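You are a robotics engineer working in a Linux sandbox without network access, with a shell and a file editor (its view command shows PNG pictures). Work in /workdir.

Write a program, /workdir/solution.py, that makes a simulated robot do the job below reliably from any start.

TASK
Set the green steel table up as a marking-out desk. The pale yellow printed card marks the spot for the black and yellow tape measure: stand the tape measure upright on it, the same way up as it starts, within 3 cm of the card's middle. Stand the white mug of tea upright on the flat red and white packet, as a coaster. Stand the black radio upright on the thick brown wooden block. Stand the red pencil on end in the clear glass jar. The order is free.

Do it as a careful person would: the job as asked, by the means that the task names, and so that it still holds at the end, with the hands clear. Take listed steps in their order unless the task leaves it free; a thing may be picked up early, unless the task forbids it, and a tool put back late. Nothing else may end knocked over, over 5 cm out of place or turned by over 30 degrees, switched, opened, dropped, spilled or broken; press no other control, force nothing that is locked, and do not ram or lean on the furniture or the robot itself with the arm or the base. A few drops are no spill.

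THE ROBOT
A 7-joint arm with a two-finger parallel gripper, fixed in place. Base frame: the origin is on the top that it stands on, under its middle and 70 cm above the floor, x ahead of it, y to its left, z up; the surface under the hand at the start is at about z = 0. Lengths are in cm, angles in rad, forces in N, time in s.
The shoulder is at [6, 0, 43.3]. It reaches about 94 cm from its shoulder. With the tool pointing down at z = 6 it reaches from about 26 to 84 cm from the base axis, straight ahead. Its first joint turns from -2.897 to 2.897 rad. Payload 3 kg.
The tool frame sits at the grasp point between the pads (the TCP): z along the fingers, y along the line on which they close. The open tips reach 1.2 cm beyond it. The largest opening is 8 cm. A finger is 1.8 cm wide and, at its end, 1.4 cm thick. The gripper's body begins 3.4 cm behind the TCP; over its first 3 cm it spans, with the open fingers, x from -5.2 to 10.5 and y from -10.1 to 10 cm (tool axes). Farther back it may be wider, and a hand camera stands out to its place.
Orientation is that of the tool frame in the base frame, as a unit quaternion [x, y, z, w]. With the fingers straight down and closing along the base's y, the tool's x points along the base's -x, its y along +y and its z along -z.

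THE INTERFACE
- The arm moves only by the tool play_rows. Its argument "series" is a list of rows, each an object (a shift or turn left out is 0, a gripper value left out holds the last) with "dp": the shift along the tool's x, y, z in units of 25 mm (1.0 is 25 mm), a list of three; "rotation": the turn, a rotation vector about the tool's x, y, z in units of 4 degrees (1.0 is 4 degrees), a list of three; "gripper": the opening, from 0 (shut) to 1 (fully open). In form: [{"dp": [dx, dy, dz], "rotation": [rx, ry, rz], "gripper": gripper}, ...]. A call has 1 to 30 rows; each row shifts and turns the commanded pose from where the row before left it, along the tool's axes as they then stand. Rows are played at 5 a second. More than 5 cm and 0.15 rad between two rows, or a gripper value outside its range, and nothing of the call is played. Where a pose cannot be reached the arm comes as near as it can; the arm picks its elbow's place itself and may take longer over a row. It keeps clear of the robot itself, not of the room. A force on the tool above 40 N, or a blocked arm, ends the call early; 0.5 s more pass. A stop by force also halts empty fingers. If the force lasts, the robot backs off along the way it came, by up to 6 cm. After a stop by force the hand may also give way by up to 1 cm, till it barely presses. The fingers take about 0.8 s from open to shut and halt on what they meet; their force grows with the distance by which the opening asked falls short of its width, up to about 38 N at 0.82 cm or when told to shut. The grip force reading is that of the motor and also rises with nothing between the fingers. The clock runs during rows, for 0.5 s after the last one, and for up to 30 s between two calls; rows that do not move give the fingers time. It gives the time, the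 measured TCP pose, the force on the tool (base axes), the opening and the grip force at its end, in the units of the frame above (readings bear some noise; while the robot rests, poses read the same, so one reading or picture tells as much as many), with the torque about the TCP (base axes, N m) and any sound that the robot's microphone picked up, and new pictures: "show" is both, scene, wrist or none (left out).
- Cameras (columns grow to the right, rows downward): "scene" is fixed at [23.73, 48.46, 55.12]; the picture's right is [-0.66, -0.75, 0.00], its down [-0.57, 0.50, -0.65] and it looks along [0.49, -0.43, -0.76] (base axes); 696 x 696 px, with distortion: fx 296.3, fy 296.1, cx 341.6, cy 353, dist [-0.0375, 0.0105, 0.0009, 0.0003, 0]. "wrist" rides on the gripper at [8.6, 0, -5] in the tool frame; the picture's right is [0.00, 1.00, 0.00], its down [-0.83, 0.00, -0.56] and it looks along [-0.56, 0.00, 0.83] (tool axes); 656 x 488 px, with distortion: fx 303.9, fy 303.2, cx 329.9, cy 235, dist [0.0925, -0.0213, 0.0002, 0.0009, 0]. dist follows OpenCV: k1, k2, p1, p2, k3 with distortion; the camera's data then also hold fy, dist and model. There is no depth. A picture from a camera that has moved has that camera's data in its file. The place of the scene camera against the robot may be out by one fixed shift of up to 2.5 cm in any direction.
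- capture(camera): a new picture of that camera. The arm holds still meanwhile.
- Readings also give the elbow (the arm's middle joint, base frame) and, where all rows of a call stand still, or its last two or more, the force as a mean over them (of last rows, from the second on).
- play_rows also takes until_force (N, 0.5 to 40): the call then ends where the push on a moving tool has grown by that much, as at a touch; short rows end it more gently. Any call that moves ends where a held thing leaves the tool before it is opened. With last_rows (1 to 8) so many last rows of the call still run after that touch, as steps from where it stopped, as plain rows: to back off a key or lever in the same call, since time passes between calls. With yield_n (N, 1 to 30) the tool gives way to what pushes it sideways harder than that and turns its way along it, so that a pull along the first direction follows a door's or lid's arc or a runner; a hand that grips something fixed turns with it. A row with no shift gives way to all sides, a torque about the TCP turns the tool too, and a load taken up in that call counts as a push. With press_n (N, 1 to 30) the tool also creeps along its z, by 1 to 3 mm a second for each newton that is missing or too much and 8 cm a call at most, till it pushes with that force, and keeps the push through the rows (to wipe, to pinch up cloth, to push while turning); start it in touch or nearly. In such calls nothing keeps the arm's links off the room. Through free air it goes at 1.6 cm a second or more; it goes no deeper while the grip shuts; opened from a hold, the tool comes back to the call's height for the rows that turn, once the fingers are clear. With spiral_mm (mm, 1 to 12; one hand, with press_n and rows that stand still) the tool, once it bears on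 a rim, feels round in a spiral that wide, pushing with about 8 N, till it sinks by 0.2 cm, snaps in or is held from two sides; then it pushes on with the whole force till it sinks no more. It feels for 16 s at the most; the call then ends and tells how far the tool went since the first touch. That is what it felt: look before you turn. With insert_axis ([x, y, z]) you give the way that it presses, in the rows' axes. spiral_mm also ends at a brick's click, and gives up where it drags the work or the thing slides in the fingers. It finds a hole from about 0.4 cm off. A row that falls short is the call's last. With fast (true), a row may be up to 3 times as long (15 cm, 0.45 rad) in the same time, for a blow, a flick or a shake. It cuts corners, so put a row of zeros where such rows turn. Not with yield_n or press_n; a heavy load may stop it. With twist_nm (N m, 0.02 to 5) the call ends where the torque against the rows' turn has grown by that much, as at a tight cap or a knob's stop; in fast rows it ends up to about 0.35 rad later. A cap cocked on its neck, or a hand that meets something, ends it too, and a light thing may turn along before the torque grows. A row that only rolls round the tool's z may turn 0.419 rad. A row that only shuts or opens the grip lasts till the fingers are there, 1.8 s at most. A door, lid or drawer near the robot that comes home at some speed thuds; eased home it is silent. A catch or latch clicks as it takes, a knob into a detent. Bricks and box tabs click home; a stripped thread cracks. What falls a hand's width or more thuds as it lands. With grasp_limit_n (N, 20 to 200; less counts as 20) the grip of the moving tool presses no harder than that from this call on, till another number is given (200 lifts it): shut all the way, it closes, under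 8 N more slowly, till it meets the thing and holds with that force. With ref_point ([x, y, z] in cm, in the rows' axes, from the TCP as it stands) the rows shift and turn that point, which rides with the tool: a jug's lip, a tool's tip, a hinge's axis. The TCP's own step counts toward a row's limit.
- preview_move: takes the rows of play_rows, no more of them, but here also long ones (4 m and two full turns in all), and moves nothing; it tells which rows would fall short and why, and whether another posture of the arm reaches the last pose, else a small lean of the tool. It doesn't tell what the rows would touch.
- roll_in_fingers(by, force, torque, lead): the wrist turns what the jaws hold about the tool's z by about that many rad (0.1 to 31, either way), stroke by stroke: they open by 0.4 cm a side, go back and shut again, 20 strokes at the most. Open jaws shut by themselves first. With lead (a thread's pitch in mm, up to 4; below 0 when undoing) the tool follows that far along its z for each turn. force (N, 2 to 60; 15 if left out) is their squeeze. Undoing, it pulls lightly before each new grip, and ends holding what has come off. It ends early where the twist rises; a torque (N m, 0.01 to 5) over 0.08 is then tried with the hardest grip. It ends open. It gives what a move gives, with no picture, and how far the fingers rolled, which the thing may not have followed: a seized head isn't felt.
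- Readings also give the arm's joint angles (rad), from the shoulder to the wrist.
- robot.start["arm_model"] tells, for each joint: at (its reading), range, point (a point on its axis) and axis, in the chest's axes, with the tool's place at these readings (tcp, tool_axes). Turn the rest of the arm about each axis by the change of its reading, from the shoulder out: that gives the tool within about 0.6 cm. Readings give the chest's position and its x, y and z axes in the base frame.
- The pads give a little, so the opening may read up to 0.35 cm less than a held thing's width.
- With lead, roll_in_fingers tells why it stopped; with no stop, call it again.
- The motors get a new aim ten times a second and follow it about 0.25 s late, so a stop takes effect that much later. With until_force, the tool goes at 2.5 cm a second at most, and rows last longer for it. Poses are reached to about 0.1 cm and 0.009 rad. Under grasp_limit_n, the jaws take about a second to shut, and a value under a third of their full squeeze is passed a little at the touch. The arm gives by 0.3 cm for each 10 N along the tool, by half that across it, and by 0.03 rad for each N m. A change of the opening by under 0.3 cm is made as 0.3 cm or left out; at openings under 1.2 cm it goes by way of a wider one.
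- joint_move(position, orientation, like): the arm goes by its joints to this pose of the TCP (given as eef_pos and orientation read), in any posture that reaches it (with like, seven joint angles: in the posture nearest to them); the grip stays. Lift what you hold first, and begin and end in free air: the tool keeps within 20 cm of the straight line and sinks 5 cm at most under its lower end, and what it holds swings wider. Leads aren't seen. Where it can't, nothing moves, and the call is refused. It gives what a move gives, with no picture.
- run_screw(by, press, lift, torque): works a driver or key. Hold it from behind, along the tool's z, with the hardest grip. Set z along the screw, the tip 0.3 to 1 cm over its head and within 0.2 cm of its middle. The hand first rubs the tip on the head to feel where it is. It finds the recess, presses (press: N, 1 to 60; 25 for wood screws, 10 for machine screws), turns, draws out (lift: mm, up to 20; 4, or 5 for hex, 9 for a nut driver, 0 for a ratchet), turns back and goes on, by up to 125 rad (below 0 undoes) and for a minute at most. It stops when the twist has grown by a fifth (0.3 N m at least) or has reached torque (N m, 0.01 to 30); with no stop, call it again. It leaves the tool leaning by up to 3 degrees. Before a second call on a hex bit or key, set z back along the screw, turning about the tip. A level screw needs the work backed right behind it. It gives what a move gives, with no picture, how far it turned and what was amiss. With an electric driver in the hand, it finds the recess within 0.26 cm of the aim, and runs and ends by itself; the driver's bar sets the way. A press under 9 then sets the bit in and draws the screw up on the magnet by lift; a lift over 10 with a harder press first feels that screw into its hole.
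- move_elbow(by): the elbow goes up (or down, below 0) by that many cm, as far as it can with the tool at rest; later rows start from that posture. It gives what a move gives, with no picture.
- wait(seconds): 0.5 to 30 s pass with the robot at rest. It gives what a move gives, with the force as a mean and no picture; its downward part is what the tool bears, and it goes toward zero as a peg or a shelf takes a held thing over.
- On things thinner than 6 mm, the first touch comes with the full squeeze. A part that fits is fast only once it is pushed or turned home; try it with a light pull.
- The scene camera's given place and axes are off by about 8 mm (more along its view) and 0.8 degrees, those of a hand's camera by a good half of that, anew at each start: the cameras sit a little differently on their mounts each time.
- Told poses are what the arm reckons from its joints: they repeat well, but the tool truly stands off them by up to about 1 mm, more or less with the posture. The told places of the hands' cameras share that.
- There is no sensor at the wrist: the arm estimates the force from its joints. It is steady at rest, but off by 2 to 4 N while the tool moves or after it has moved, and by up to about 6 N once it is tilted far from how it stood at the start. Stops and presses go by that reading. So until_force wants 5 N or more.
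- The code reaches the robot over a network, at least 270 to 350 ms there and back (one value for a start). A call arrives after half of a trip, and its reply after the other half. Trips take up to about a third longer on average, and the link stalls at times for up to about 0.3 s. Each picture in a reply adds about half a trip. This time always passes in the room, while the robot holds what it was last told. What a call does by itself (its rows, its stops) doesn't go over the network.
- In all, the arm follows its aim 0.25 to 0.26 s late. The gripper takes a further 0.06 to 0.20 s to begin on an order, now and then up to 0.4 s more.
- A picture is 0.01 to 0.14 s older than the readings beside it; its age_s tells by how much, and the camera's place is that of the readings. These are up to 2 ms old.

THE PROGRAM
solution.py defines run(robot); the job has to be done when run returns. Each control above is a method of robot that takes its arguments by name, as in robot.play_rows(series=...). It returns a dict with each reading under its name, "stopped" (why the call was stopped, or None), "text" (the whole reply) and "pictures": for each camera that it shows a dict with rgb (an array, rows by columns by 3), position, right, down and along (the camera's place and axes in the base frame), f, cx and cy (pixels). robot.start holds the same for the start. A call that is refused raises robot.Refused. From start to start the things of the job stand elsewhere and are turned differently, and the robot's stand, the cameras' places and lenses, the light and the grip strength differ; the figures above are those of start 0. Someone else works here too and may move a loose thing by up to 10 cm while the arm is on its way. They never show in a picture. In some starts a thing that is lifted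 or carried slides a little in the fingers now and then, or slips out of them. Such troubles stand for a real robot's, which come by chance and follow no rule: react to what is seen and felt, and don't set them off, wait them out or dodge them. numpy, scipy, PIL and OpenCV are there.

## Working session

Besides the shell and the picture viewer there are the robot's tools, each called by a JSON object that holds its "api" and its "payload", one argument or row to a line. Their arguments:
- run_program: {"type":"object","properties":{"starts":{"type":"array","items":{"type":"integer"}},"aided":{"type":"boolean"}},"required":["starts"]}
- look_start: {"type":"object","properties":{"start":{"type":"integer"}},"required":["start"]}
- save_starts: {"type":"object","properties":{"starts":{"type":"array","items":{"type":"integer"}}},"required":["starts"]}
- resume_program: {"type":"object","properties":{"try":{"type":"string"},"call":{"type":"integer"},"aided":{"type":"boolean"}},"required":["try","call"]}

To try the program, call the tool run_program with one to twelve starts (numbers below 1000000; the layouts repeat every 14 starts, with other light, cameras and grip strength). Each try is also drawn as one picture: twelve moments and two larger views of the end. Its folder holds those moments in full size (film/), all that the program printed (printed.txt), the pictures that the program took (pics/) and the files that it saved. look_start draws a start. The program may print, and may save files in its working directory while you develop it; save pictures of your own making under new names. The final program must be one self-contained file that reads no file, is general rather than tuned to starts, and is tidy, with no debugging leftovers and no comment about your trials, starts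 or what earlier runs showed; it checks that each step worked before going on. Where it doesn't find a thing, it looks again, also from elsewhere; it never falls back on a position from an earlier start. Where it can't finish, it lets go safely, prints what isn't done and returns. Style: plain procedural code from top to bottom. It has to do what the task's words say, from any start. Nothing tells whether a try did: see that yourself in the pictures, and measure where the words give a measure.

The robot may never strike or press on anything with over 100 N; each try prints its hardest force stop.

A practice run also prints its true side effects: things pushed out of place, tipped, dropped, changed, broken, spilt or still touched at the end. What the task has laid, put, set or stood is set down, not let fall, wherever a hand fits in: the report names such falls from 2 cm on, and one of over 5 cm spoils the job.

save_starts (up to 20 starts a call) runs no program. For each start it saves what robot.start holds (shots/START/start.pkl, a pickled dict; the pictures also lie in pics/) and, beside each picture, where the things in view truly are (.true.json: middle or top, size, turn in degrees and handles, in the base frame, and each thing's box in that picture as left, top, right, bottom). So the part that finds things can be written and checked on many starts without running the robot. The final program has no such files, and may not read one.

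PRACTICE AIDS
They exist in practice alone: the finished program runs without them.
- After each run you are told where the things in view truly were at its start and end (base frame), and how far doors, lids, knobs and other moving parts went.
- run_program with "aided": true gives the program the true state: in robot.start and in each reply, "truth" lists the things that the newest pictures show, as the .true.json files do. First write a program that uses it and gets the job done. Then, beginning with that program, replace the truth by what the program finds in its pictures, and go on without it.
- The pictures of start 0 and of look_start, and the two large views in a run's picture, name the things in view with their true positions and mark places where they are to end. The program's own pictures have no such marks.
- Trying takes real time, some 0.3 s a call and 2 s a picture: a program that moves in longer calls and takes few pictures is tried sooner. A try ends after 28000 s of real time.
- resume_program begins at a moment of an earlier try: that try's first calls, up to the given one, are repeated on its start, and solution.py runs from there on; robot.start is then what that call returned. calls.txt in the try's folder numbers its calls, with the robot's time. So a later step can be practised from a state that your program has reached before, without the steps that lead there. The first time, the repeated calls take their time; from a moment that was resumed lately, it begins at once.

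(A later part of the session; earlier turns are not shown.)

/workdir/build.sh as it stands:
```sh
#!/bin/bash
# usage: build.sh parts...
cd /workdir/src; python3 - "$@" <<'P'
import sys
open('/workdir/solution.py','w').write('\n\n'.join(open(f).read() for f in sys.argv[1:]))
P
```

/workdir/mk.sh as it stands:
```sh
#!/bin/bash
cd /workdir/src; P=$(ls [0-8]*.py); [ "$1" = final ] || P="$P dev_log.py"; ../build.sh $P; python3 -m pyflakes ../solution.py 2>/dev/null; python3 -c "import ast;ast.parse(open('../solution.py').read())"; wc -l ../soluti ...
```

```bash
cd /workdir && cp -r src src_v10 && ./mk.sh final && wc -l solution.py && awk 'length>120' solution.py | wc -l && python3 - <<'E'
import ast,re
src=open('solution.py').read(); t=ast.parse(src)
names=[n.name for n in t.body if isinstance(n,ast.FunctionDef)]+[x.id for n in t.body if isinstance(n,ast.Assign) for tt in n.targets for x in ast.walk(tt) if isinstance(x,ast.Name)]
for n in t.body:
    if isinstance(n,(ast.Import,ast.ImportFrom)): names+=[(a.asname or a.name) for a in n.names]
print('unused',[n for n in names if len(re.findall(r'\b'+n+r'\b',src))<2])
print([l for l in src.split('\n') if re.search(r'open\(|pickle|truth|print\(|imwrite|\.save|trial|start \d',l)])
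E
sed -n 1,420p solution.py
```

```text
1600 ../solution.py
1600 solution.py
0
unused ['run']
['            print(f"Not done: the open fingers do not come free of the {name}.")', '            print(f"Not done: the {name} is not seen standing in its place at the {target}.")']
"""Sets a table up as a marking-out desk: radio on block, mug on packet, tape measure on card, pencil in jar."""

from itertools import combinations, product

import cv2
import numpy as np
from scipy.optimize import least_squares
from scipy.spatial.transform import Rotation


# ---------------------------------------------------------------------------
# Poses are 4 x 4 matrices; lengths are in cm and angles in rad.
# ---------------------------------------------------------------------------

def shift(x=0.0, y=0.0, z=0.0):
    pose = np.eye(4)
    pose[:3, 3] = x, y, z
    return pose


def turn(x=0.0, y=0.0, z=0.0):
    pose = np.eye(4)
    pose[:3, :3] = Rotation.from_rotvec([x, y, z]).as_matrix()
    return pose


def apply(pose, points):
    return np.asarray(points, float) @ np.swapaxes(pose[..., :3, :3], -1, -2) + pose[..., None, :3, 3]


def wrap(angle):
    return (angle + np.pi) % (2 * np.pi) - np.pi


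def rotation_between(a, b):
    """The rotation vector from pose a to pose b, in a's axes."""
    return Rotation.from_matrix(np.swapaxes(a[..., :3, :3], -1, -2) @ b[..., :3, :3]).as_rotvec()


def near(a, b, distance, angle):
    return np.linalg.norm(a[:3, 3] - b[:3, 3]) < distance and np.linalg.norm(rotation_between(a, b)) < angle


def heading(pose, axis=0):
    return np.arctan2(pose[..., 1, axis], pose[..., 0, axis])


def grounded(pose):
    """The pose of a thing set level on the table under where it is."""
    return shift(*pose[:2, 3]) @ turn(z=heading(pose, 1) - np.pi / 2)


def lattice(xs, ys, zs):
    return np.stack(np.meshgrid(xs, ys, zs, indexing="ij"), -1).reshape(-1, 3).astype(float)


def ring(size, z, count=24):
    angle = np.arange(count) * 2 * np.pi / count
    return np.stack([size * np.cos(angle), size * np.sin(angle), np.full(count, float(z))], 1)


DOWN = turn(y=np.pi)


# ---------------------------------------------------------------------------
# Pictures, and how the cameras truly sit on their mounts
# ---------------------------------------------------------------------------

# The shift and turn of the hand camera, those of the scene camera, and the reading errors of two wrist joints.
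MOUNT = np.zeros(14)

# What is known of the table: its colour to each camera with the weight of that estimate, its outline and its clutter.
TABLE = {}
GREEN_PAINT = np.array([4.8, 0.07, 0.3, 1.0])

# The map of the table: its first corner, its number of cells and their size.
CORNER, CELLS, CELL = np.array([-20.0, -105.0]), (540, 840), 0.25


def mount_effect(camera, pose, reply):
    """The matrix that makes of MOUNT the shift and the turn of this camera, in its own axes."""
    if camera == "scene":
        return np.eye(6, 14, 6)
    _, points, axes = forward(np.array([reply["joint angles"]], float))
    twists = np.array([np.cross(axes[0, 4:6], pose[:3, 3] - points[0, 4]), axes[0, 4:6]]) @ pose[:3, :3]
    return np.hstack([np.eye(6, 12), np.hstack(twists).T])


def camera_pose(view, mount=MOUNT):
    error = view["effect"] @ mount
    return view["pose"] @ shift(*error[:3]) @ turn(*error[3:])


def projection(view):
    return view["lens"] @ np.linalg.inv(camera_pose(view))[:3]


def project(matrix, points):
    """Pixels and depths of points."""
    seen = points @ matrix[:, :3].T + matrix[:, 3]
    return seen[..., :2] / np.maximum(seen[..., 2:], 1.0), seen[..., 2]


def paint(image, matrix, points, value, margin=0):
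    """Fills the outline of the convex body round the points."""
    pixels, depth = project(matrix, points)
    if (depth > 1).sum() > 2:
        hull = cv2.convexHull(np.round(pixels[depth > 1] * 8).astype(np.int32))
        cv2.fillConvexPoly(image, hull, value, shift=3)
        if margin:
            cv2.polylines(image, [hull], True, value, 2 * margin, shift=3)


def robot_bodies(reply, camera):
    """Convex bodies that cover the parts of the robot that the camera may see."""
    tool, gap = tool_pose(reply), reply["finger_gap"]
    finger = [lattice((-0.95, 0.95), (gap / 2, gap / 2 + 1.5), (1.2, -1.5)),
              np.vstack([lattice((-1, 1), (gap / 2, gap / 2 + 1.9), (-1.0,)),
                         lattice((-1.2, 1.2), (gap / 2, gap / 2 + 3.6), (-3.6,))])]
    bodies = [apply(tool, part * (1, side, 1)) for part in finger for side in (1, -1)]
    if camera == "scene":
        joints = np.array([reply["joint angles"]], float)
        middles, radii = arm_balls(joints)
        middles, radii = [*middles[0], ARM["shoulder"], (6, 0, 10)], [*radii, 11, 10]
        ball = np.vstack([ring(np.cos(angle), np.sin(angle), 10) for angle in np.linspace(-1.3, 1.3, 5)])
        balls = [middle + 1.2 * size * ball for middle, size in zip(middles, radii)]
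        bodies += [np.vstack(pair) for pair in zip(balls, balls[1:])] + [apply(tool, PALM * (1.15, 1.15, 1))]
    return bodies


def read_view(camera, reply):
    """A picture without distortion, in log colours (lightness, redness, yellowness) relative to the table's."""
    picture = reply["pictures"][camera]
    lens = np.array([[picture["f"], 0, picture["cx"]], [0, picture.get("fy", picture["f"]), picture["cy"]], [0, 0, 1]])
    pose = shift(*picture["position"])
    pose[:3, :3] = Rotation.from_matrix(np.array([picture["right"], picture["down"], picture["along"]]).T).as_matrix()
    rgb = np.asarray(picture["rgb"], np.float32)
    maps = cv2.initUndistortRectifyMap(lens, np.array(picture.get("dist", np.zeros(5)), float), None, lens,
                                       rgb.shape[1::-1], cv2.CV_32FC1)
    level = np.log(cv2.remap(cv2.GaussianBlur(rgb, (0, 0), 0.6), *maps, cv2.INTER_LINEAR) + 8)
    colour = level @ np.float32([[1 / 3, 1, 0.5], [1 / 3, -1, 0.5], [1 / 3, 0, -1]])
    # What is burnt out to white is lighter than the picture can tell.
    colour[..., 0] += 2.5 * np.maximum(colour[..., 0] - 5.45, 0)
    free = cv2.erode(cv2.remap(np.ones(rgb.shape[:2], np.uint8), *maps, cv2.INTER_NEAREST), np.ones((3, 3)))
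    view = dict(camera=camera, lens=lens, pose=pose, effect=mount_effect(camera, pose, reply), tool=tool_pose(reply))
    for body in robot_bodies(reply, camera):
        paint(free, projection(view), body, 0, 4)
    table = np.zeros_like(free)
    paint(table, projection(view), table_points(), 1)
    samples = colour[::4, ::4][(free & table)[::4, ::4] > 0]
    return dict(view, free=free, colour=colour - table_colour(camera, samples, pose[2, 3]).astype(np.float32))


def table_colour(camera, samples, height):
    """The table's colour in a picture: its hue is a mean over all pictures, its lightness follows the exposure."""
    known = TABLE[camera]
    colour, hue_spread = known[:3], 0.05 if known[3] > 1 else 0.09
    for _ in range(8):
        weight = np.exp(-0.5 * (((samples - colour) / (0.2, hue_spread, hue_spread)) ** 2).sum(1))
        colour = (weight @ samples + 10 * known[:3]) / (weight.sum() + 10)
    area = weight.sum() * (height / 80) ** 2
    TABLE[camera] = np.append(np.average([known[:3], colour], 0, (known[3], area)), known[3] + area)
    return np.append(colour[0], TABLE[camera][1:3])


def table_points():
    """Points all over the table top, as far as it is known."""
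    corners = TABLE["outline"]
    edge = np.vstack([np.linspace(a, b, 12) for a, b in zip(corners, np.roll(corners, 1, 0))])
    middle = corners.mean(0)
    return np.pad(np.vstack([middle + share * (edge - middle) for share in (1, 0.7, 0.4)]), ((0, 0), (0, 1)))


def table_cells(margin):
    """The table top on the map at half its resolution, widened by the margin."""
    cells = np.zeros((CELLS[0] // 2, CELLS[1] // 2), np.uint8)
    corners = ((TABLE["outline"] - CORNER)[:, ::-1] / (2 * CELL)).astype(np.int32)
    cv2.fillConvexPoly(cells, corners, 1)
    cv2.polylines(cells, [corners], True, int(margin > 0), int(abs(margin) / CELL))
    return cells


def outline_table(views):
    """Outlines the table: the largest patch of its paint, and those nearby that the hand camera saw more than once."""
    sharp = np.array([sharpness(view, 4) > 1 for view in views])
    hits = sharp * [from_above(view, bare_table(view).astype(np.float32), step=4) for view in views]
    seen = sharp * [from_above(view, view["free"].astype(np.float32), step=4) for view in views]
    twice = sum(hit for hit, view in zip(hits, views) if view["camera"] == "wrist") > 1.5
    painted, certain = (cv2.morphologyEx(cells.astype(np.uint8), cv2.MORPH_OPEN, np.ones((5, 5))) for cells in
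                        (hits.sum(0) > 0.5 * seen.sum(0) + 0.2, twice & (hits.sum(0) > 0.75 * seen.sum(0))))
    if painted.any():
        parts = cv2.connectedComponents(painted)[1]
        largest = (parts == 1 + np.bincount(parts.ravel())[1:].argmax()).astype(np.uint8)
        cells = np.argwhere(largest | certain & cv2.dilate(largest, np.ones((41, 41))))
        TABLE["outline"] = cv2.convexHull(cell_places(4 * cells).astype(np.float32))[:, 0].astype(float)


def cell_places(cells):
    return CORNER + CELL * np.asarray(cells, float)


def from_above(view, image, height=0.0, step=1):
    """The image as it falls on the level plane at the given height, in the map's cells (rows x, columns y)."""
    cell = CELL * step
    plane = np.array([[0, cell, CORNER[0]], [cell, 0, CORNER[1]], [0, 0, height], [0, 0, 1]])
    matrix, size = projection(view) @ plane, (CELLS[1] // step, CELLS[0] // step)
    flat = cv2.warpPerspective(image, matrix, size, flags=cv2.INTER_LINEAR | cv2.WARP_INVERSE_MAP)
    flat[matrix[2, 0] * np.arange(size[0]) + matrix[2, 1] * np.arange(size[1])[:, None] + matrix[2, 2] < 2] = 0
    return flat


def sharpness(view, step=1):
    """For each cell of the map, about how many pixels the view spends on a centimetre there."""
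    eye = camera_pose(view)[:3, 3]
    x, y = (CORNER[k] + CELL * step * np.arange(CELLS[k] // step, dtype=np.float32) - eye[k] for k in (0, 1))
    return (view["lens"][0, 0] * eye[2] / (x[:, None] ** 2 + y ** 2 + eye[2] ** 2)).astype(np.float32)


def bare_table(view):
    """Where the picture shows the table's paint."""
    alike = ((view["colour"] / np.float32([0.16, 0.07, 0.055])) ** 2).sum(2) < 7
    return cv2.medianBlur((alike & (view["free"] > 0)).astype(np.uint8), 5)


def blotches(view):
    """The fine pattern of the table's paint from above, and where it is seen."""
    seen = from_above(view, cv2.erode(bare_table(view), np.ones((5, 5))).astype(np.float32)) > 0.99
    seen = (seen & (sharpness(view) > 1.7)).astype(np.float32)
    flat = from_above(view, view["colour"] @ np.float32([0.5, 1, 0])) * seen
    fine, coarse = (cv2.GaussianBlur(flat, (0, 0), size) / (cv2.GaussianBlur(seen, (0, 0), size) + 1e-3)
                    for size in (1, 6))
    return (fine - coarse) * seen, seen


def match_blotches(first, second, search, half=14):
    """Pairs of places at which two views show the same patch of the table."""
    both = cv2.blur(first[1] * second[1], (2 * half + 1, 2 * half + 1), borderType=cv2.BORDER_CONSTANT)
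    wide, pairs = half + search, []
    for i, j in np.argwhere(both[wide:-wide:half, wide:-wide:half] > 0.97) * half + wide:
        alike = cv2.matchTemplate(second[0][i - wide:i + wide + 1, j - wide:j + wide + 1],
                                  first[0][i - half:i + half + 1, j - half:j + half + 1], cv2.TM_CCOEFF_NORMED)
        a, b = np.unravel_index(alike.argmax(), alike.shape)
        if alike[a, b] > 0.72 and 0 < a < 2 * search and 0 < b < 2 * search:
            finer = [(low - high) / (2 * (low + high - 2 * top) - 1e-9)
                     for low, top, high in (alike[a - 1:a + 2, b], alike[a, b - 1:b + 2])]
            pairs.append([(i, j), (i + a - search + finer[0], j + b - search + finer[1])])
    return cell_places(np.reshape(pairs, (-1, 2, 2)))


def calibrate(views):
    """Corrects the cameras' mounts so that all views agree on the blotches of the table's paint."""
    for search in (18, 8):
        flats, poses, links = [blotches(view) for view in views], [camera_pose(view) for view in views], []
        for i, j in combinations(range(len(views)), 2):
            if "wrist" in (views[i]["camera"], views[j]["camera"]):
                places = np.pad(match_blotches(flats[i], flats[j], search), ((0, 0), (0, 0), (0, 1)))
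                links.append([(k, apply(np.linalg.inv(poses[k]), places[:, side])) for side, k in enumerate((i, j))])

        def mismatch(mount):
            eyes = [camera_pose(view, mount) for view in views]
            errors = [mount * np.repeat([0.1, 5, 0.03, 2, 30], (3, 3, 3, 3, 2))]
            for link in links:
                rays = [(eyes[k][:3, 3], directions @ eyes[k][:3, :3].T) for k, directions in link]
                first, second = (eye[:2] - ray[:, :2] * eye[2] / ray[:, 2:] for eye, ray in rays)
                errors.append((first - second).ravel())
            return np.concatenate(errors)

        MOUNT[:] = least_squares(mismatch, MOUNT, loss="cauchy", f_scale=search / 60,
                                 x_scale=np.repeat([1, 0.02, 1, 0.02], (3, 3, 3, 5))).x


# ---------------------------------------------------------------------------
# Finding things
# ---------------------------------------------------------------------------

def box(x, y, low, high, bevel=0.0):
    """The corners of a box with these half sizes and heights, its edges rounded by the bevel."""
    cuts = bevel * np.array([*(1 - np.eye(3)), *(0.3 + 0.7 * np.eye(3))]) if bevel else np.zeros((1, 3))
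    corners = [lattice((-1, 1), (-1, 1), (-1, 1)) * (np.array([x, y, (high - low) / 2]) - cut) for cut in cuts]
    return np.vstack(corners) + (0, 0, (high + low) / 2)


DOME = [(-3.4, 0), (3.4, 0)] + [(3.4 * np.cos(a), 3.2 + 3.4 * np.sin(a)) for a in np.linspace(0, np.pi, 11)]
MUG_HANDLE = np.array([(4.9, 0, 8.1), (6, 0, 8), (6.9, 0, 7), (7.1, 0, 5.7),
                       (6.8, 0, 4.4), (5.9, 0, 3.1), (4.9, 0, 2.6)])

# The convex body by which each thing is known, in its own frame, and the smaller parts that stand out from it.
BODY = {
    "radio": box(12.8, 4.2, 0.9, 15.55, 1.6),
    "block": box(14, 7, 0, 6),
    "packet": box(5.5, 5.5, 0, 2.5),
    "mug": np.vstack([ring(3.65, 0), ring(4.05, 9.55)]),
    "tape": np.array([(x, y, z) for x, z in DOME for y in (-1.6, 1.6)]),
    "card": box(6.35, 3.8, 0, 0.1),
    "pencil": box(5.5, 0.65, 0, 0.8, 0.25),
    "jar": ring(3.17, 0.3),
}
PARTS = {"radio": box(9.6, 0.7, 15, 19.1), "mug": box(1.9, 0.8, 2, 8.6) + (5.7, 0, 0),
         "jar": np.vstack([ring(3.5, 0), ring(3.5, 9)])}
FAINT = ("card", "jar")
PLATE = lattice(np.linspace(-20.5, 16, 6), np.linspace(-15, 22.5, 6), (0, 10.3))


def likeness(view, name):
    """How well each pixel's colour suits the thing, from -1 to 1."""
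    if name not in view:
        light, red, yellow = np.moveaxis(view["colour"], 2, 0)
        is_grey = np.minimum((-0.13 - yellow) / 0.05, (0.1 - red) / 0.04)
        is_black = np.minimum((-0.158 - yellow - 0.19 * light) / 0.075, (0.12 - red) / 0.04)
        is_tea = np.minimum((red - 0.06) / 0.04, (-0.5 - light) / 0.2)
        is_yellow = np.minimum((yellow - 0.15) / 0.07, (0.25 - red) / 0.05)
        is_glossy_red = np.minimum.reduce([(light - 0.12) / 0.06, (red - 0.145) / 0.035, (-0.02 - yellow) / 0.03])
        rules = {
            "radio": np.minimum(is_black, (0.38 - light) / 0.12),
            "block": np.minimum.reduce([(red - 0.1 - 0.4 * np.clip(yellow, -0.15, 0.03)) / 0.04, (0.33 - red) / 0.05,
                                        (0.16 - yellow) / 0.05]),
            "packet": np.maximum(is_grey, (red - 0.24) / 0.1),
            "mug": np.maximum(is_grey, is_tea),
            "tape": np.maximum(np.minimum(is_black, -light / 0.12), is_yellow),
            "card": np.minimum((light - 0.24) / 0.18, (0.09 - red) / 0.04),
            "pencil": np.maximum((red - 0.32) / 0.12, is_glossy_red),
            "jar": np.minimum.reduce([(-0.13 - yellow - 0.08 * light) / 0.04, (0.45 - np.abs(light + 0.05)) / 0.1,
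                                      (0.01 - red) / 0.03]),
        }
        for key, rule in rules.items():
            view[key] = cv2.morphologyEx(np.clip(rule, -1, 1).astype(np.float32), cv2.MORPH_CLOSE, np.ones((3, 3)))
    return view[name]


def pixel_values(image, pixels):
    pixels = np.clip(pixels, -9, 9999).astype(np.float32)
    return cv2.remap(image, pixels.reshape(len(pixels), -1, 2), None, cv2.INTER_LINEAR).reshape(pixels.shape[:-1])


def unhidden(view, name, things, bottom):
    """The pixels in which neither the robot nor another thing may hide a thing that stands at that height."""
    free, matrix = view["free"].copy(), projection(view)
    paint(free, matrix, PLATE, 0, 2)
    for other, pose in things.items():
        if other != name and (name, other) != ("pencil", "jar"):
            for body in (apply(pose, shapes[other]) for shapes in (BODY, PARTS) if other in shapes):
                if body[:, 2].max() > bottom + 0.3:
                    paint(free, matrix, body, 0, 2)
    return free.astype(np.float32)


def outline(matrix, body, count=64):
    """Points along the outline of a convex body as a camera sees it, and the outward ways in the picture."""
    pixels, depth = project(matrix, body)
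    body, pixels = body[depth > 1.5], pixels[depth > 1.5]
    if len(body) < 4:
        return np.zeros((0, 3)), np.zeros((0, 2))
    first = cv2.convexHull(pixels.astype(np.float32), returnPoints=False)[:, 0]
    second = np.roll(first, -1)
    ends = np.append(0, np.cumsum(np.linalg.norm(body[second] - body[first], axis=1)))
    side, share = np.divmod(np.interp((np.arange(count) + 0.5) / count * ends[-1], ends, np.arange(len(ends))), 1)
    first, second = first[side.astype(int)], second[side.astype(int)]
    way = pixels[second] - pixels[first]
    way = way[:, ::-1] * (1, -1) / np.maximum(np.linalg.norm(way, axis=1, keepdims=True), 1e-6)
    return body[first] + share[:, None] * (body[second] - body[first]), way


def find_edges(view, free, name, pose, reach):
    """Seeks the edge across a thing's outline: points in sight, their ways and pixel sizes, offsets and strengths."""
    matrix = projection(view)
    points, ways = outline(matrix, apply(pose, BODY[name]))
    pixels, depth = project(matrix, points)
    if len(points):
        across = pixels[:, None] + np.arange(-4, 5, 2)[:, None] * ways[:, None]
        rays = camera_pose(view)[:3, 3] - points
        steep = rays[:, 2] / np.linalg.norm(rays, axis=1) > (0.45 if name in FAINT else 0.15)
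        shown = steep & (pixel_values(free, across).min(1) > 0.9)
        points, ways, pixels, depth = points[shown], ways[shown], pixels[shown], depth[shown]
    if not len(points):
        return points, ways, depth, depth, depth
    size = depth / view["lens"][0, 0]
    step = np.clip(reach / size / 8, 1.0 if name == "jar" else 0.6, 4)
    across = pixels[:, None] + (np.arange(-11, 12) * step[:, None])[..., None] * ways[:, None]
    kernel = np.float32([[1, 1, 1, 0, -1, -1, -1]]) / 3
    drop = cv2.filter2D(pixel_values(likeness(view, name), across), -1, kernel)
    drop = (drop * cv2.erode(pixel_values(free, across), np.ones((1, 7))))[:, 3:-3]
    best = np.argmax(drop * (1 - 0.4 * (np.arange(-8, 9) / 8) ** 2), 1)
    peak = np.maximum(drop - 0.6 * drop[np.arange(len(best)), best][:, None], 0)
    peak = peak * (np.abs(np.arange(17) - best[:, None]) < 3) + 1e-6
    offset = peak @ np.arange(-8, 9) / peak.sum(1) * step * size
    return points, ways, size, offset, drop[np.arange(len(best)), best]


def fit(name, pose, views, things):
    """Slides and turns the thing on its level to fit the views: its pose, how well it agrees, how much is in sight."""
    frees = [unhidden(view, name, things, pose[2, 3]) for view in views]
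    for reach in (2.0, 1.2, 0.7, 0.5):
        normal, pull = 4 * np.eye(3), np.zeros(3)
        nudges = pose @ np.array([shift(x=0.01), shift(y=0.01), turn(z=0.0015)]) @ np.linalg.inv(pose)
        for view, free in zip(views, frees):
            points, ways, size, offset, strength = find_edges(view, free, name, pose, reach)
            slide = project(projection(view), apply(nudges, points))[0] - project(projection(view), points)[0]
            slope = (slide * ways).sum(2) * size / 0.01
            weight = np.clip(strength - 0.4, 0, 1) / (1 + (2.5 * offset / reach) ** 2) / (0.01 + size ** 2)
            normal += slope * weight @ slope.T
            pull += slope * weight @ offset
        x, y, spin = np.clip(np.linalg.solve(normal, pull), -reach, reach)
        pose = pose @ shift(x, y) @ turn(z=0.0 if name in ("mug", "jar") else 0.15 * spin)
    return (pose, *agreement(name, pose, views, frees))


def agreement(name, pose, views, frees):
    """How well the views bear a pose out, from 0 to 1, and how many whole outlines they show together."""
    middle, score, total, sight = apply(pose, BODY[name]).mean(0), 0.0, 1e-9, 0.0
    for view, free in zip(views, frees):
        points, _, size, offset, strength = find_edges(view, free, name, pose, 0.6)
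        if len(points):
            inner = project(projection(view), middle + np.array([0.4, 0.75])[:, None, None] * (points - middle))[0]
            shown, alike = pixel_values(free, inner), pixel_values(likeness(view, name), inner)
            filled = (1.7 + np.sum(shown * np.clip(alike + 0.6, 0, 1))) / (2 + shown.sum())
            edged = np.clip((strength - 0.2) / 0.5, 0, 1) * (np.abs(offset) < 0.25 + 1.5 * size)
            weight = 1 / (0.1 + size)
            score, total, sight = score + filled * weight @ edged, total + weight.sum(), sight + len(points) / 64
    faint = name in FAINT or name == "mug" and pose[2, 3] > 1
    return score / total * (1.3 if faint else 1.0), sight
```

{"api": "run_program", "payload": {
  "starts": [350,351,352,353,354,355,356,357,358,359,360,361]
}}

```text
start 350: the program ran to its end; ended at 355 s after 129 calls; force stops 0; side effects: none; picture: runs/053_start350/film.png
truly, at the start (base frame, cm): tape measure middle [36.1, -13.2, 3.3], turned -45.0 degrees; job card middle [38.6, 11.3, 0.0], turned -102.0 degrees; mug middle [46.8, -5.3, 4.8], turned 98.0 degrees; disc packet middle [57.6, 7.4, 1.3], turned 50.0 degrees; radio middle [64.3, 43.2, 9.6], turned -45.0 degrees; timber offcut middle [86.1, 19.7, 3.0], turned -45.0 degrees; carpenter pencil middle [49.1, 18.6, 0.4], turned 153.0 degrees; brush jar top [66.4, 16.5, 0.4], turned 6.0 degrees
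truly, at the end (base frame, cm): tape measure middle [38.6, 11.3, 3.4], turned 3.0 degrees; job card middle [38.6, 11.3, 0.0], turned -102.0 degrees; mug middle [56.6, 9.0, 7.2], turned 126.0 degrees; disc packet middle [57.6, 7.4, 1.2], turned 50.0 degrees; radio middle [87.1, 19.6, 15.6], turned -45.0 degrees; timber offcut middle [86.1, 19.7, 3.0], turned -45.0 degrees; carpenter pencil middle [66.5, 16.3, 5.9], turned -73.0 degrees; brush jar top [66.4, 16.5, 0.4], turned 6.0 degrees; brush jar middle [66.4, 16.5, 4.5], turned 6.0 degrees; radio volume knob middle [87.1, 12.3, 11.6], turned to 0.0 degrees (shut 0.0, open 270.0); radio tuning knob middle [90.4, 9.0, 11.6], turned to 0.0 degrees (shut 0.0, open 270.0)
truly, parts that move: radio volume knob turns from 0 (shut) to 270 (open) degrees: 0 at the start, 0 to 0 on the way, 0 at the end; radio tuning knob turns from 0 (shut) to 270 (open) degrees: 0 at the start, 0 to 0 on the way, 0 at the end

start 351: the program ran to its end; ended at 351 s after 125 calls; force stops 0; side effects: none; picture: runs/053_start351/film.png
truly, at the start (base frame, cm): tape measure middle [32.1, -64.9, 3.3], turned 0.0 degrees; job card middle [51.3, -39.7, 0.0], turned 2.0 degrees; mug middle [62.7, -58.4, 4.8], turned 34.0 degrees; disc packet middle [44.7, -27.4, 1.3], turned 177.0 degrees; radio middle [36.6, 10.7, 9.6], turned -65.0 degrees; timber offcut middle [62.8, -3.1, 3.0], turned 81.0 degrees; carpenter pencil middle [25.8, -28.3, 0.4], turned -14.0 degrees; brush jar top [35.0, -13.2, 0.4], turned 62.0 degrees; brush jar middle [35.0, -13.2, 4.5], turned 62.0 degrees
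truly, at the end (base frame, cm): tape measure middle [51.3, -39.7, 3.4], turned 32.0 degrees; job card middle [51.3, -39.7, 0.0], turned 2.0 degrees; mug middle [45.5, -25.8, 7.2], turned 58.0 degrees; disc packet middle [44.7, -27.4, 1.2], turned 177.0 degrees; radio middle [63.2, -3.0, 15.6], turned -99.0 degrees; timber offcut middle [62.8, -3.1, 3.0], turned 81.0 degrees; carpenter pencil middle [35.0, -13.4, 5.9], turned 29.0 degrees; radio tuning knob middle [56.6, -12.0, 11.6], turned to 0.0 degrees (shut 0.0, open 270.0); radio volume knob middle [57.3, -7.4, 11.6], turned to 0.0 degrees (shut 0.0, open 270.0); brush jar middle [35.0, -13.2, 4.5], turned 62.0 degrees
truly, parts that move: radio tuning knob turns from 0 (shut) to 270 (open) degrees: 0 at the start, 0 to 0 on the way, 0 at the end; radio volume knob turns from 0 (shut) to 270 (open) degrees: 0 at the start, 0 to 0 on the way, 0 at the end

start 352: the program ran to its end; ended at 370 s after 134 calls; force stops 0; side effects: none; picture: runs/053_start352/film.png
truly, at the start (base frame, cm): tape measure middle [90.4, -3.7, 3.3], turned 45.0 degrees; job card middle [74.0, 11.5, 0.0], turned -9.0 degrees; mug middle [86.6, 2.8, 4.8], turned -139.0 degrees; disc packet middle [79.8, 30.5, 1.3], turned 150.0 degrees; radio middle [25.2, 28.0, 9.6], turned 123.0 degrees; timber offcut middle [48.1, 60.2, 3.0], turned 96.0 degrees; carpenter pencil middle [62.7, 34.3, 0.4], turned 88.0 degrees; brush jar top [64.7, 45.9, 0.4], turned -133.0 degrees; radio volume knob middle [26.7, 35.1, 5.6], turned to 0.0 degrees (shut 0.0, open 270.0); radio tuning knob middle [24.2, 39.1, 5.6], turned to 0.0 degrees (shut 0.0, open 270.0); brush jar middle [64.7, 45.9, 4.5], turned -133.0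 degrees
truly, at the end (base frame, cm): tape measure middle [74.1, 11.7, 3.4], turned 96.0 degrees; job card middle [74.0, 11.5, 0.0], turned -9.0 degrees; mug middle [79.7, 28.6, 7.2], turned -87.0 degrees; disc packet middle [79.8, 30.5, 1.2], turned 150.0 degrees; radio middle [47.5, 60.1, 15.6], turned 96.0 degrees; timber offcut middle [48.1, 60.2, 3.0], turned 96.0 degrees; carpenter pencil middle [65.1, 45.8, 5.9], turned 150.0 degrees; brush jar top [64.7, 45.9, 0.4], turned -133.0 degrees; brush jar middle [64.7, 45.9, 4.5], turned -133.0 degrees
truly, parts that move: radio volume knob turns from 0 (shut) to 270 (open) degrees: 0 at the start, 0 to 0 on the way, 0 at the end; radio tuning knob turns from 0 (shut) to 270 (open) degrees: 0 at the start, 0 to 0 on the way, 0 at the end

start 353: the program ran to its end; ended at 363 s after 126 calls; force stops 0; side effects: none; picture: runs/053_start353/film.png
truly, at the start (base frame, cm): tape measure middle [84.1, -10.9, 3.3], turned 45.0 degrees; job card middle [67.3, 8.3, 0.0], turned 53.0 degrees; mug middle [86.2, 9.4, 4.8], turned -49.0 degrees; disc packet middle [72.3, 30.9, 1.3], turned -155.0 degrees; radio middle [22.7, 23.7, 9.6], turned -98.0 degrees; timber offcut middle [39.5, 57.8, 3.0], turned -14.0 degrees; carpenter pencil middle [55.2, 17.5, 0.4], turned 92.0 degrees; brush jar top [55.6, 35.3, 0.4], turned -29.0 degrees; brush jar middle [55.6, 35.3, 4.5], turned -29.0 degrees; radio tuning knob middle [16.3, 14.6, 5.6], turned to 0.0 degrees (shut 0.0, open 270.0); radio volume knob middle [16.9, 19.3, 5.6], turned to 0.0 degrees (shut 0.0, open 270.0)
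truly, at the end (base frame, cm): tape measure middle [67.5, 8.5, 3.4], turned 53.0 degrees; job card middle [67.3, 8.3, 0.0], turned 53.0 degrees; mug middle [73.6, 29.7, 7.2], turned -35.0 degrees; disc packet middle [72.4, 30.9, 1.2], turned -155.0 degrees; radio middle [39.9, 58.0, 15.6], turned -14.0 degrees; timber offcut middle [39.5, 57.8, 3.0], turned -14.0 degrees; carpenter pencil middle [55.7, 35.4, 5.9], turned -8.0 degrees; brush jar top [55.6, 35.3, 0.4], turned -29.0 degrees; radio tuning knob middle [48.2, 50.6, 11.6], turned to 0.0 degrees (shut 0.0, open 270.0); brush jar middle [55.6, 35.3, 4.5], turned -29.0 degrees; radio volume knob middle [43.7, 51.8, 11.6], turned to 0.0 degrees (shut 0.0, open 270.0)
truly, parts that move: radio tuning knob turns from 0 (shut) to 270 (open) degrees: 0 at the start, 0 to 0 on the way, 0 at the end; radio volume knob turns from 0 (shut) to 270 (open) degrees: 0 at the start, 0 to 0 on the way, 0 at the end

start 354: the program ran to its end; ended at 407 s after 156 calls; force stops 0; side effects: none; picture: runs/053_start354/film.png
truly, at the start (base frame, cm): tape measure middle [54.4, -58.4, 3.3], turned 0.0 degrees; job card middle [47.7, -41.0, 0.0], turned -91.0 degrees; mug middle [75.3, -59.6, 4.8], turned 124.0 degrees; disc packet middle [62.5, -38.2, 1.3], turned -86.0 degrees; radio middle [41.9, 12.1, 9.6], turned -174.0 degrees; timber offcut middle [74.1, -5.2, 3.0], turned 105.0 degrees; carpenter pencil middle [39.2, -19.7, 0.4], turned 80.0 degrees; brush jar top [57.6, -15.2, 0.4], turned 83.0 degrees
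truly, at the end (base frame, cm): tape measure middle [47.7, -41.0, 3.4], turned -1.0 degrees; job card middle [47.7, -41.0, 0.0], turned -91.0 degrees; mug middle [62.0, -36.3, 7.2], turned 112.0 degrees; disc packet middle [62.5, -38.2, 1.2], turned -86.0 degrees; radio middle [73.9, -5.2, 15.6], turned 105.0 degrees; timber offcut middle [74.1, -5.2, 3.0], turned 105.0 degrees; carpenter pencil middle [57.7, -15.3, 5.9], turned 4.0 degrees; brush jar top [57.6, -15.2, 0.4], turned 83.0 degrees; brush jar middle [57.6, -15.2, 4.5], turned 83.0 degrees
truly, parts that move: radio volume knob turns from 0 (shut) to 270 (open) degrees: 0 at the start, 0 to 0 on the way, 0 at the end; radio tuning knob turns from 0 (shut) to 270 (open) degrees: 159.9 at the start, 159.9 to 159.9 on the way, 159.9 at the end

start 355: the program ran to its end; ended at 398 s after 143 calls; force stops 0; side effects: none; picture: runs/053_start355/film.png
truly, at the start (base frame, cm): tape measure middle [47.2, 16.6, 3.3], turned 0.0 degrees; job card middle [27.0, 30.7, 0.0], turned 92.0 degrees; mug middle [31.8, 10.3, 4.8], turned 14.0 degrees; disc packet middle [43.8, 37.6, 1.3], turned -118.0 degrees; radio middle [15.0, 75.9, 9.6], turned 0.0 degrees; timber offcut middle [47.0, 74.7, 3.0], turned 0.0 degrees; carpenter pencil middle [25.6, 43.9, 0.4], turned 165.0 degrees; brush jar top [38.5, 54.9, 0.4], turned 178.0 degrees
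truly, at the end (base frame, cm): tape measure middle [27.0, 30.7, 3.4], turned 31.0 degrees; job card middle [27.0, 30.7, 0.0], turned 92.0 degrees; mug middle [45.7, 38.3, 7.2], turned 13.0 degrees; disc packet middle [43.8, 37.6, 1.2], turned -118.0 degrees; radio middle [47.0, 73.9, 15.6], turned 0.0 degrees; timber offcut middle [47.0, 74.7, 3.0], turned 0.0 degrees; carpenter pencil middle [38.6, 55.1, 5.9], turned 72.0 degrees; brush jar top [38.5, 54.9, 0.4], turned 178.0 degrees; radio volume knob middle [52.2, 68.7, 11.6], turned to 0.0 degrees (shut 0.0, open 270.0); brush jar middle [38.5, 54.9, 4.5], turned 178.0 degrees; radio tuning knob middle [56.9, 68.7, 11.6], turned to 0.0 degrees (shut 0.0, open 270.0)
truly, parts that move: radio volume knob turns from 0 (shut) to 270 (open) degrees: 0 at the start, 0 to 0 on the way, 0 at the end; radio tuning knob turns from 0 (shut) to 270 (open) degrees: 0 at the start, 0 to 0 on the way, 0 at the end

start 356: the program ran to its end; ended at 378 s after 138 calls; force stops 0; side effects: none; picture: runs/053_start356/film.png
truly, at the start (base frame, cm): tape measure middle [76.3, -8.0, 3.3], turned 45.0 degrees; job card middle [72.9, 15.9, 0.0], turned 43.0 degrees; mug middle [90.6, 11.7, 4.8], turned 172.0 degrees; disc packet middle [81.4, 31.9, 1.3], turned 45.0 degrees; radio middle [30.1, 32.9, 9.6], turned -41.0 degrees; timber offcut middle [42.7, 55.9, 3.0], turned -19.0 degrees; carpenter pencil middle [63.1, 25.7, 0.4], turned 168.0 degrees; brush jar top [61.3, 39.2, 0.4], turned -66.0 degrees; brush jar middle [61.3, 39.2, 4.5], turned -66.0 degrees
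truly, at the end (base frame, cm): tape measure middle [73.0, 16.0, 3.4], turned 58.0 degrees; job card middle [72.9, 15.9, 0.0], turned 43.0 degrees; mug middle [79.5, 32.1, 7.2], turned -176.0 degrees; disc packet middle [81.4, 31.9, 1.2], turned 45.0 degrees; radio middle [42.9, 56.6, 15.6], turned -19.0 degrees; timber offcut middle [42.7, 55.8, 3.0], turned -19.0 degrees; carpenter pencil middle [60.8, 40.1, 5.5], turned -57.0 degrees; brush jar top [61.3, 39.2, 0.4], turned -66.0 degrees; radio tuning knob middle [50.5, 48.5, 11.6], turned to 0.0 degrees (shut 0.0, open 270.0); radio volume knob middle [46.1, 50.0, 11.6], turned to 0.0 degrees (shut 0.0, open 270.0); brush jar middle [61.3, 39.2, 4.5], turned -66.0 degrees
truly, parts that move: radio tuning knob turns from 0 (shut) to 270 (open) degrees: 0 at the start, 0 to 0 on the way, 0 at the end; radio volume knob turns from 0 (shut) to 270 (open) degrees: 0 at the start, 0 to 0 on the way, 0 at the end

start 357: the program ran to its end; ended at 401 s after 151 calls; force stops 0; side effects: none; picture: runs/053_start357/film.png
truly, at the start (base frame, cm): tape measure middle [15.0, -26.5, 3.3], turned -45.0 degrees; job card middle [61.1, -15.1, 0.0], turned 168.0 degrees; mug middle [33.6, -37.8, 4.8], turned 117.0 degrees; disc packet middle [45.1, -24.2, 1.3], turned 77.0 degrees; radio middle [60.0, 32.4, 9.6], turned 129.0 degrees; timber offcut middle [88.2, 7.7, 3.0], turned -45.0 degrees; carpenter pencil middle [53.6, 15.7, 0.4], turned -101.0 degrees; brush jar top [62.6, 9.4, 0.4], turned -108.0 degrees; brush jar middle [62.6, 9.4, 4.5], turned -108.0 degrees
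truly, at the end (base frame, cm): tape measure middle [61.1, -15.1, 3.4], turned -12.0 degrees; job card middle [61.1, -15.1, 0.0], turned 168.0 degrees; mug middle [43.5, -23.1, 7.2], turned 137.0 degrees; disc packet middle [45.1, -24.2, 1.2], turned 77.0 degrees; radio middle [88.5, 6.4, 15.6], turned 131.0 degrees; timber offcut middle [88.2, 7.7, 3.0], turned -45.0 degrees; carpenter pencil middle [62.5, 8.9, 5.9], turned 72.0 degrees; brush jar top [62.6, 9.4, 0.4], turned -108.0 degrees; brush jar middle [62.6, 9.4, 4.5], turned -108.0 degrees

start 358: the program ran to its end; ended at 347 s after 126 calls; force stops 0; side effects: none; picture: runs/053_start358/film.png
truly, at the start (base frame, cm): tape measure middle [43.5, -46.8, 3.3], turned 0.0 degrees; job card middle [46.4, -33.1, 0.0], turned 154.0 degrees; mug middle [44.4, -57.1, 4.8], turned -3.0 degrees; disc packet middle [66.6, -54.9, 1.3], turned -130.0 degrees; radio middle [40.0, 7.6, 9.6], turned -41.0 degrees; timber offcut middle [69.6, 7.0, 3.0], turned 112.0 degrees; carpenter pencil middle [62.3, -35.7, 0.4], turned 45.0 degrees; brush jar top [56.2, -18.1, 0.4], turned -65.0 degrees; brush jar middle [56.2, -18.1, 4.5], turned -65.0 degrees; radio tuning knob middle [44.0, -2.8, 5.6], turned to 0.0 degrees (shut 0.0, open 270.0); radio volume knob middle [40.5, 0.3, 5.6], turned to 0.0 degrees (shut 0.0, open 270.0)
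truly, at the end (base frame, cm): tape measure middle [46.4, -33.1, 3.4], turned 5.0 degrees; job card middle [46.4, -33.1, 0.0], turned 154.0 degrees; mug middle [68.0, -54.1, 7.2], turned 20.0 degrees; disc packet middle [66.6, -54.9, 1.2], turned -130.0 degrees; radio middle [70.3, 7.5, 15.6], turned -69.0 degrees; timber offcut middle [69.6, 7.0, 3.0], turned 112.0 degrees; carpenter pencil middle [56.2, -18.4, 5.9], turned -82.0 degrees; brush jar top [56.2, -18.1, 0.4], turned -65.0 degrees; radio tuning knob middle [69.0, -3.6, 11.6], turned to 0.0 degrees (shut 0.0, open 270.0); brush jar middle [56.2, -18.1, 4.5], turned -65.0 degrees; radio volume knob middle [67.3, 0.8, 11.6], turned to 0.0 degrees (shut 0.0, open 270.0)
truly, parts that move: radio tuning knob turns from 0 (shut) to 270 (open) degrees: 0 at the start, 0 to 0 on the way, 0 at the end; radio volume knob turns from 0 (shut) to 270 (open) degrees: 0 at the start, 0 to 0 on the way, 0 at the end

start 359: the program ran to its end; ended at 389 s after 131 calls; force stops 0; side effects: none; picture: runs/053_start359/film.png
truly, at the start (base frame, cm): tape measure middle [47.5, -58.7, 3.3], turned 0.0 degrees; job card middle [48.0, -51.8, 0.0], turned 0.0 degrees; mug middle [62.2, -63.9, 4.8], turned -144.0 degrees; disc packet middle [73.2, -48.3, 1.3], turned -47.0 degrees; radio middle [40.6, 1.4, 9.6], turned -79.0 degrees; timber offcut middle [69.5, -15.7, 3.0], turned -74.0 degrees; carpenter pencil middle [46.5, -42.2, 0.4], turned 173.0 degrees; brush jar top [51.6, -25.2, 0.4], turned 55.0 degrees; long timber middle [-9.5, -48.8, 1.3], turned 1.0 degrees; long timber middle [-9.5, -64.8, 1.3], turned 1.0 degrees; long timber middle [-9.5, -32.8, 1.3], turned 1.0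 degrees
truly, at the end (base frame, cm): tape measure middle [48.1, -51.7, 3.4], turned 0.0 degrees; job card middle [48.0, -51.8, 0.0], turned 0.0 degrees; mug middle [72.5, -49.4, 7.2], turned -130.0 degrees; disc packet middle [73.2, -48.3, 1.2], turned -47.0 degrees; radio middle [70.0, -15.7, 15.6], turned -75.0 degrees; timber offcut middle [69.5, -15.7, 3.0], turned -74.0 degrees; carpenter pencil middle [51.3, -25.2, 5.9], turned 45.0 degrees; brush jar top [51.6, -25.2, 0.4], turned 55.0 degrees; radio volume knob middle [66.4, -22.1, 11.6], turned to 0.0 degrees (shut 0.0, open 270.0); radio tuning knob middle [67.6, -26.6, 11.6], turned to 0.0 degrees (shut 0.0, open 270.0); brush jar middle [51.6, -25.2, 4.5], turned 55.0 degrees
truly, parts that move: radio tuning knob turns from 0 (shut) to 270 (open) degrees: 0 at the start, 0 to 0 on the way, 0 at the end; radio volume knob turns from 0 (shut) to 270 (open) degrees: 0 at the start, 0 to 0 on the way, 0 at the end

start 360: the program ran to its end; ended at 327 s after 124 calls; force stops 0; side effects: none; picture: runs/053_start360/film.png
truly, at the start (base frame, cm): tape measure middle [48.1, -31.5, 3.3], turned 0.0 degrees; job card middle [52.7, -60.4, 0.0], turned -66.0 degrees; mug middle [70.7, -49.1, 4.8], turned -144.0 degrees; disc packet middle [70.4, -31.1, 1.3], turned -129.0 degrees; radio middle [43.5, 0.2, 9.6], turned -15.0 degrees; timber offcut middle [77.5, 0.0, 3.0], turned 0.0 degrees; carpenter pencil middle [51.7, -21.5, 0.4], turned 73.0 degrees; brush jar top [66.7, -14.3, 0.4], turned -28.0 degrees
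truly, at the end (base frame, cm): tape measure middle [52.9, -60.5, 3.4], turned -6.0 degrees; job card middle [52.7, -60.4, 0.0], turned -66.0 degrees; mug middle [69.1, -32.5, 7.2], turned -128.0 degrees; disc packet middle [70.4, -31.1, 1.2], turned -129.0 degrees; radio middle [77.7, 0.5, 15.6], turned 0.0 degrees; timber offcut middle [77.5, 0.0, 3.0], turned 0.0 degrees; carpenter pencil middle [67.0, -14.1, 5.9], turned -104.0 degrees; brush jar top [66.7, -14.3, 0.4], turned -28.0 degrees; radio volume knob middle [82.9, -4.6, 11.6], turned to 0.0 degrees (shut 0.0, open 270.0); brush jar middle [66.7, -14.3, 4.5], turned -28.0 degrees; radio tuning knob middle [87.5, -4.7, 11.6], turned to 0.0 degrees (shut 0.0, open 270.0)
truly, parts that move: radio volume knob turns from 0 (shut) to 270 (open) degrees: 0 at the start, 0 to 0 on the way, 0 at the end; radio tuning knob turns from 0 (shut) to 270 (open) degrees: 0 at the start, 0 to 0 on the way, 0 at the end

start 361: the program ran to its end; ended at 326 s after 116 calls; force stops 0; side effects: none; picture: runs/053_start361/film.png
truly, at the start (base frame, cm): tape measure middle [42.3, -42.5, 3.3], turned 0.0 degrees; job card middle [45.0, -37.0, 0.0], turned 0.0 degrees; mug middle [65.7, -54.1, 4.8], turned 86.0 degrees; disc packet middle [62.6, -26.3, 1.3], turned 117.0 degrees; radio middle [35.4, 4.0, 9.6], turned 157.0 degrees; timber offcut middle [63.7, 12.7, 3.0], turned 81.0 degrees; carpenter pencil middle [50.6, -19.0, 0.4], turned -59.0 degrees; brush jar top [39.0, -23.0, 0.4], turned -125.0 degrees; radio volume knob middle [32.7, 10.8, 5.6], turned to 0.0 degrees (shut 0.0, open 270.0)
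truly, at the end (base frame, cm): tape measure middle [45.1, -36.9, 3.4], turned 0.0 degrees; job card middle [45.0, -37.0, 0.0], turned 0.0 degrees; mug middle [62.0, -24.4, 7.2], turned 101.0 degrees; disc packet middle [62.6, -26.3, 1.2], turned 117.0 degrees; radio middle [64.4, 12.3, 15.6], turned -99.0 degrees; timber offcut middle [63.7, 12.7, 3.0], turned 81.0 degrees; carpenter pencil middle [39.0, -22.8, 5.9], turned 34.0 degrees; brush jar top [39.0, -23.0, 0.4], turned -125.0 degrees; brush jar middle [39.0, -23.0, 4.5], turned -125.0 degrees; radio tuning knob middle [57.9, 3.3, 11.6], turned to 0.0 degrees (shut 0.0, open 270.0)
truly, parts that move: radio volume knob turns from 0 (shut) to 270 (open) degrees: 0 at the start, 0 to 0 on the way, 0 at the end; radio tuning knob turns from 0 (shut) to 270 (open) degrees: 0 at the start, 0 to 0 on the way, 0 at the end
```

```bash
cd /workdir && for d in runs/053_start*; do echo "$d printed=[$(cat $d/printed.txt | tr '\n' ' ' | cut -c1-200)] same=$(cmp -s $d/solution.py solution.py && echo y) calls=$(wc -l < $d/calls.txt) $(grep -c -i 'left the tool' $d/calls.txt)"; done; sed -n 1,12p runs/053_start357/calls.txt; ls runs/053_start357 runs/053_start357/film
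```

```text
runs/053_start350 printed=[] same=y calls=129 0
runs/053_start351 printed=[] same=y calls=125 0
runs/053_start352 printed=[] same=y calls=134 0
runs/053_start353 printed=[] same=y calls=126 0
runs/053_start354 printed=[] same=y calls=156 0
runs/053_start355 printed=[] same=y calls=143 0
runs/053_start356 printed=[] same=y calls=138 0
runs/053_start357 printed=[] same=y calls=151 0
runs/053_start358 printed=[] same=y calls=126 0
runs/053_start359 printed=[] same=y calls=131 0
runs/053_start360 printed=[] same=y calls=124 0
runs/053_start361 printed=[] same=y calls=116 0
1 1.2 s play_rows
2 4.8 s joint_move
3 5.8 s play_rows
4 8.5 s joint_move
5 9.5 s play_rows
6 12.0 s joint_move
7 13.2 s play_rows
8 15.7 s joint_move
9 16.8 s play_rows
10 19.4 s joint_move
11 20.4 s play_rows
12 23.1 s joint_move
runs/053_start357:
calls.txt
film
film.png
pics
printed.txt
solution.py

runs/053_start357/film:
00_0s.png
01_64s.png
02_93s.png
03_107s.png
04_159s.png
05_208s.png
06_256s.png
07_296s.png
08_347s.png
09_363s.png
10_394s.png
11_401s.png
```

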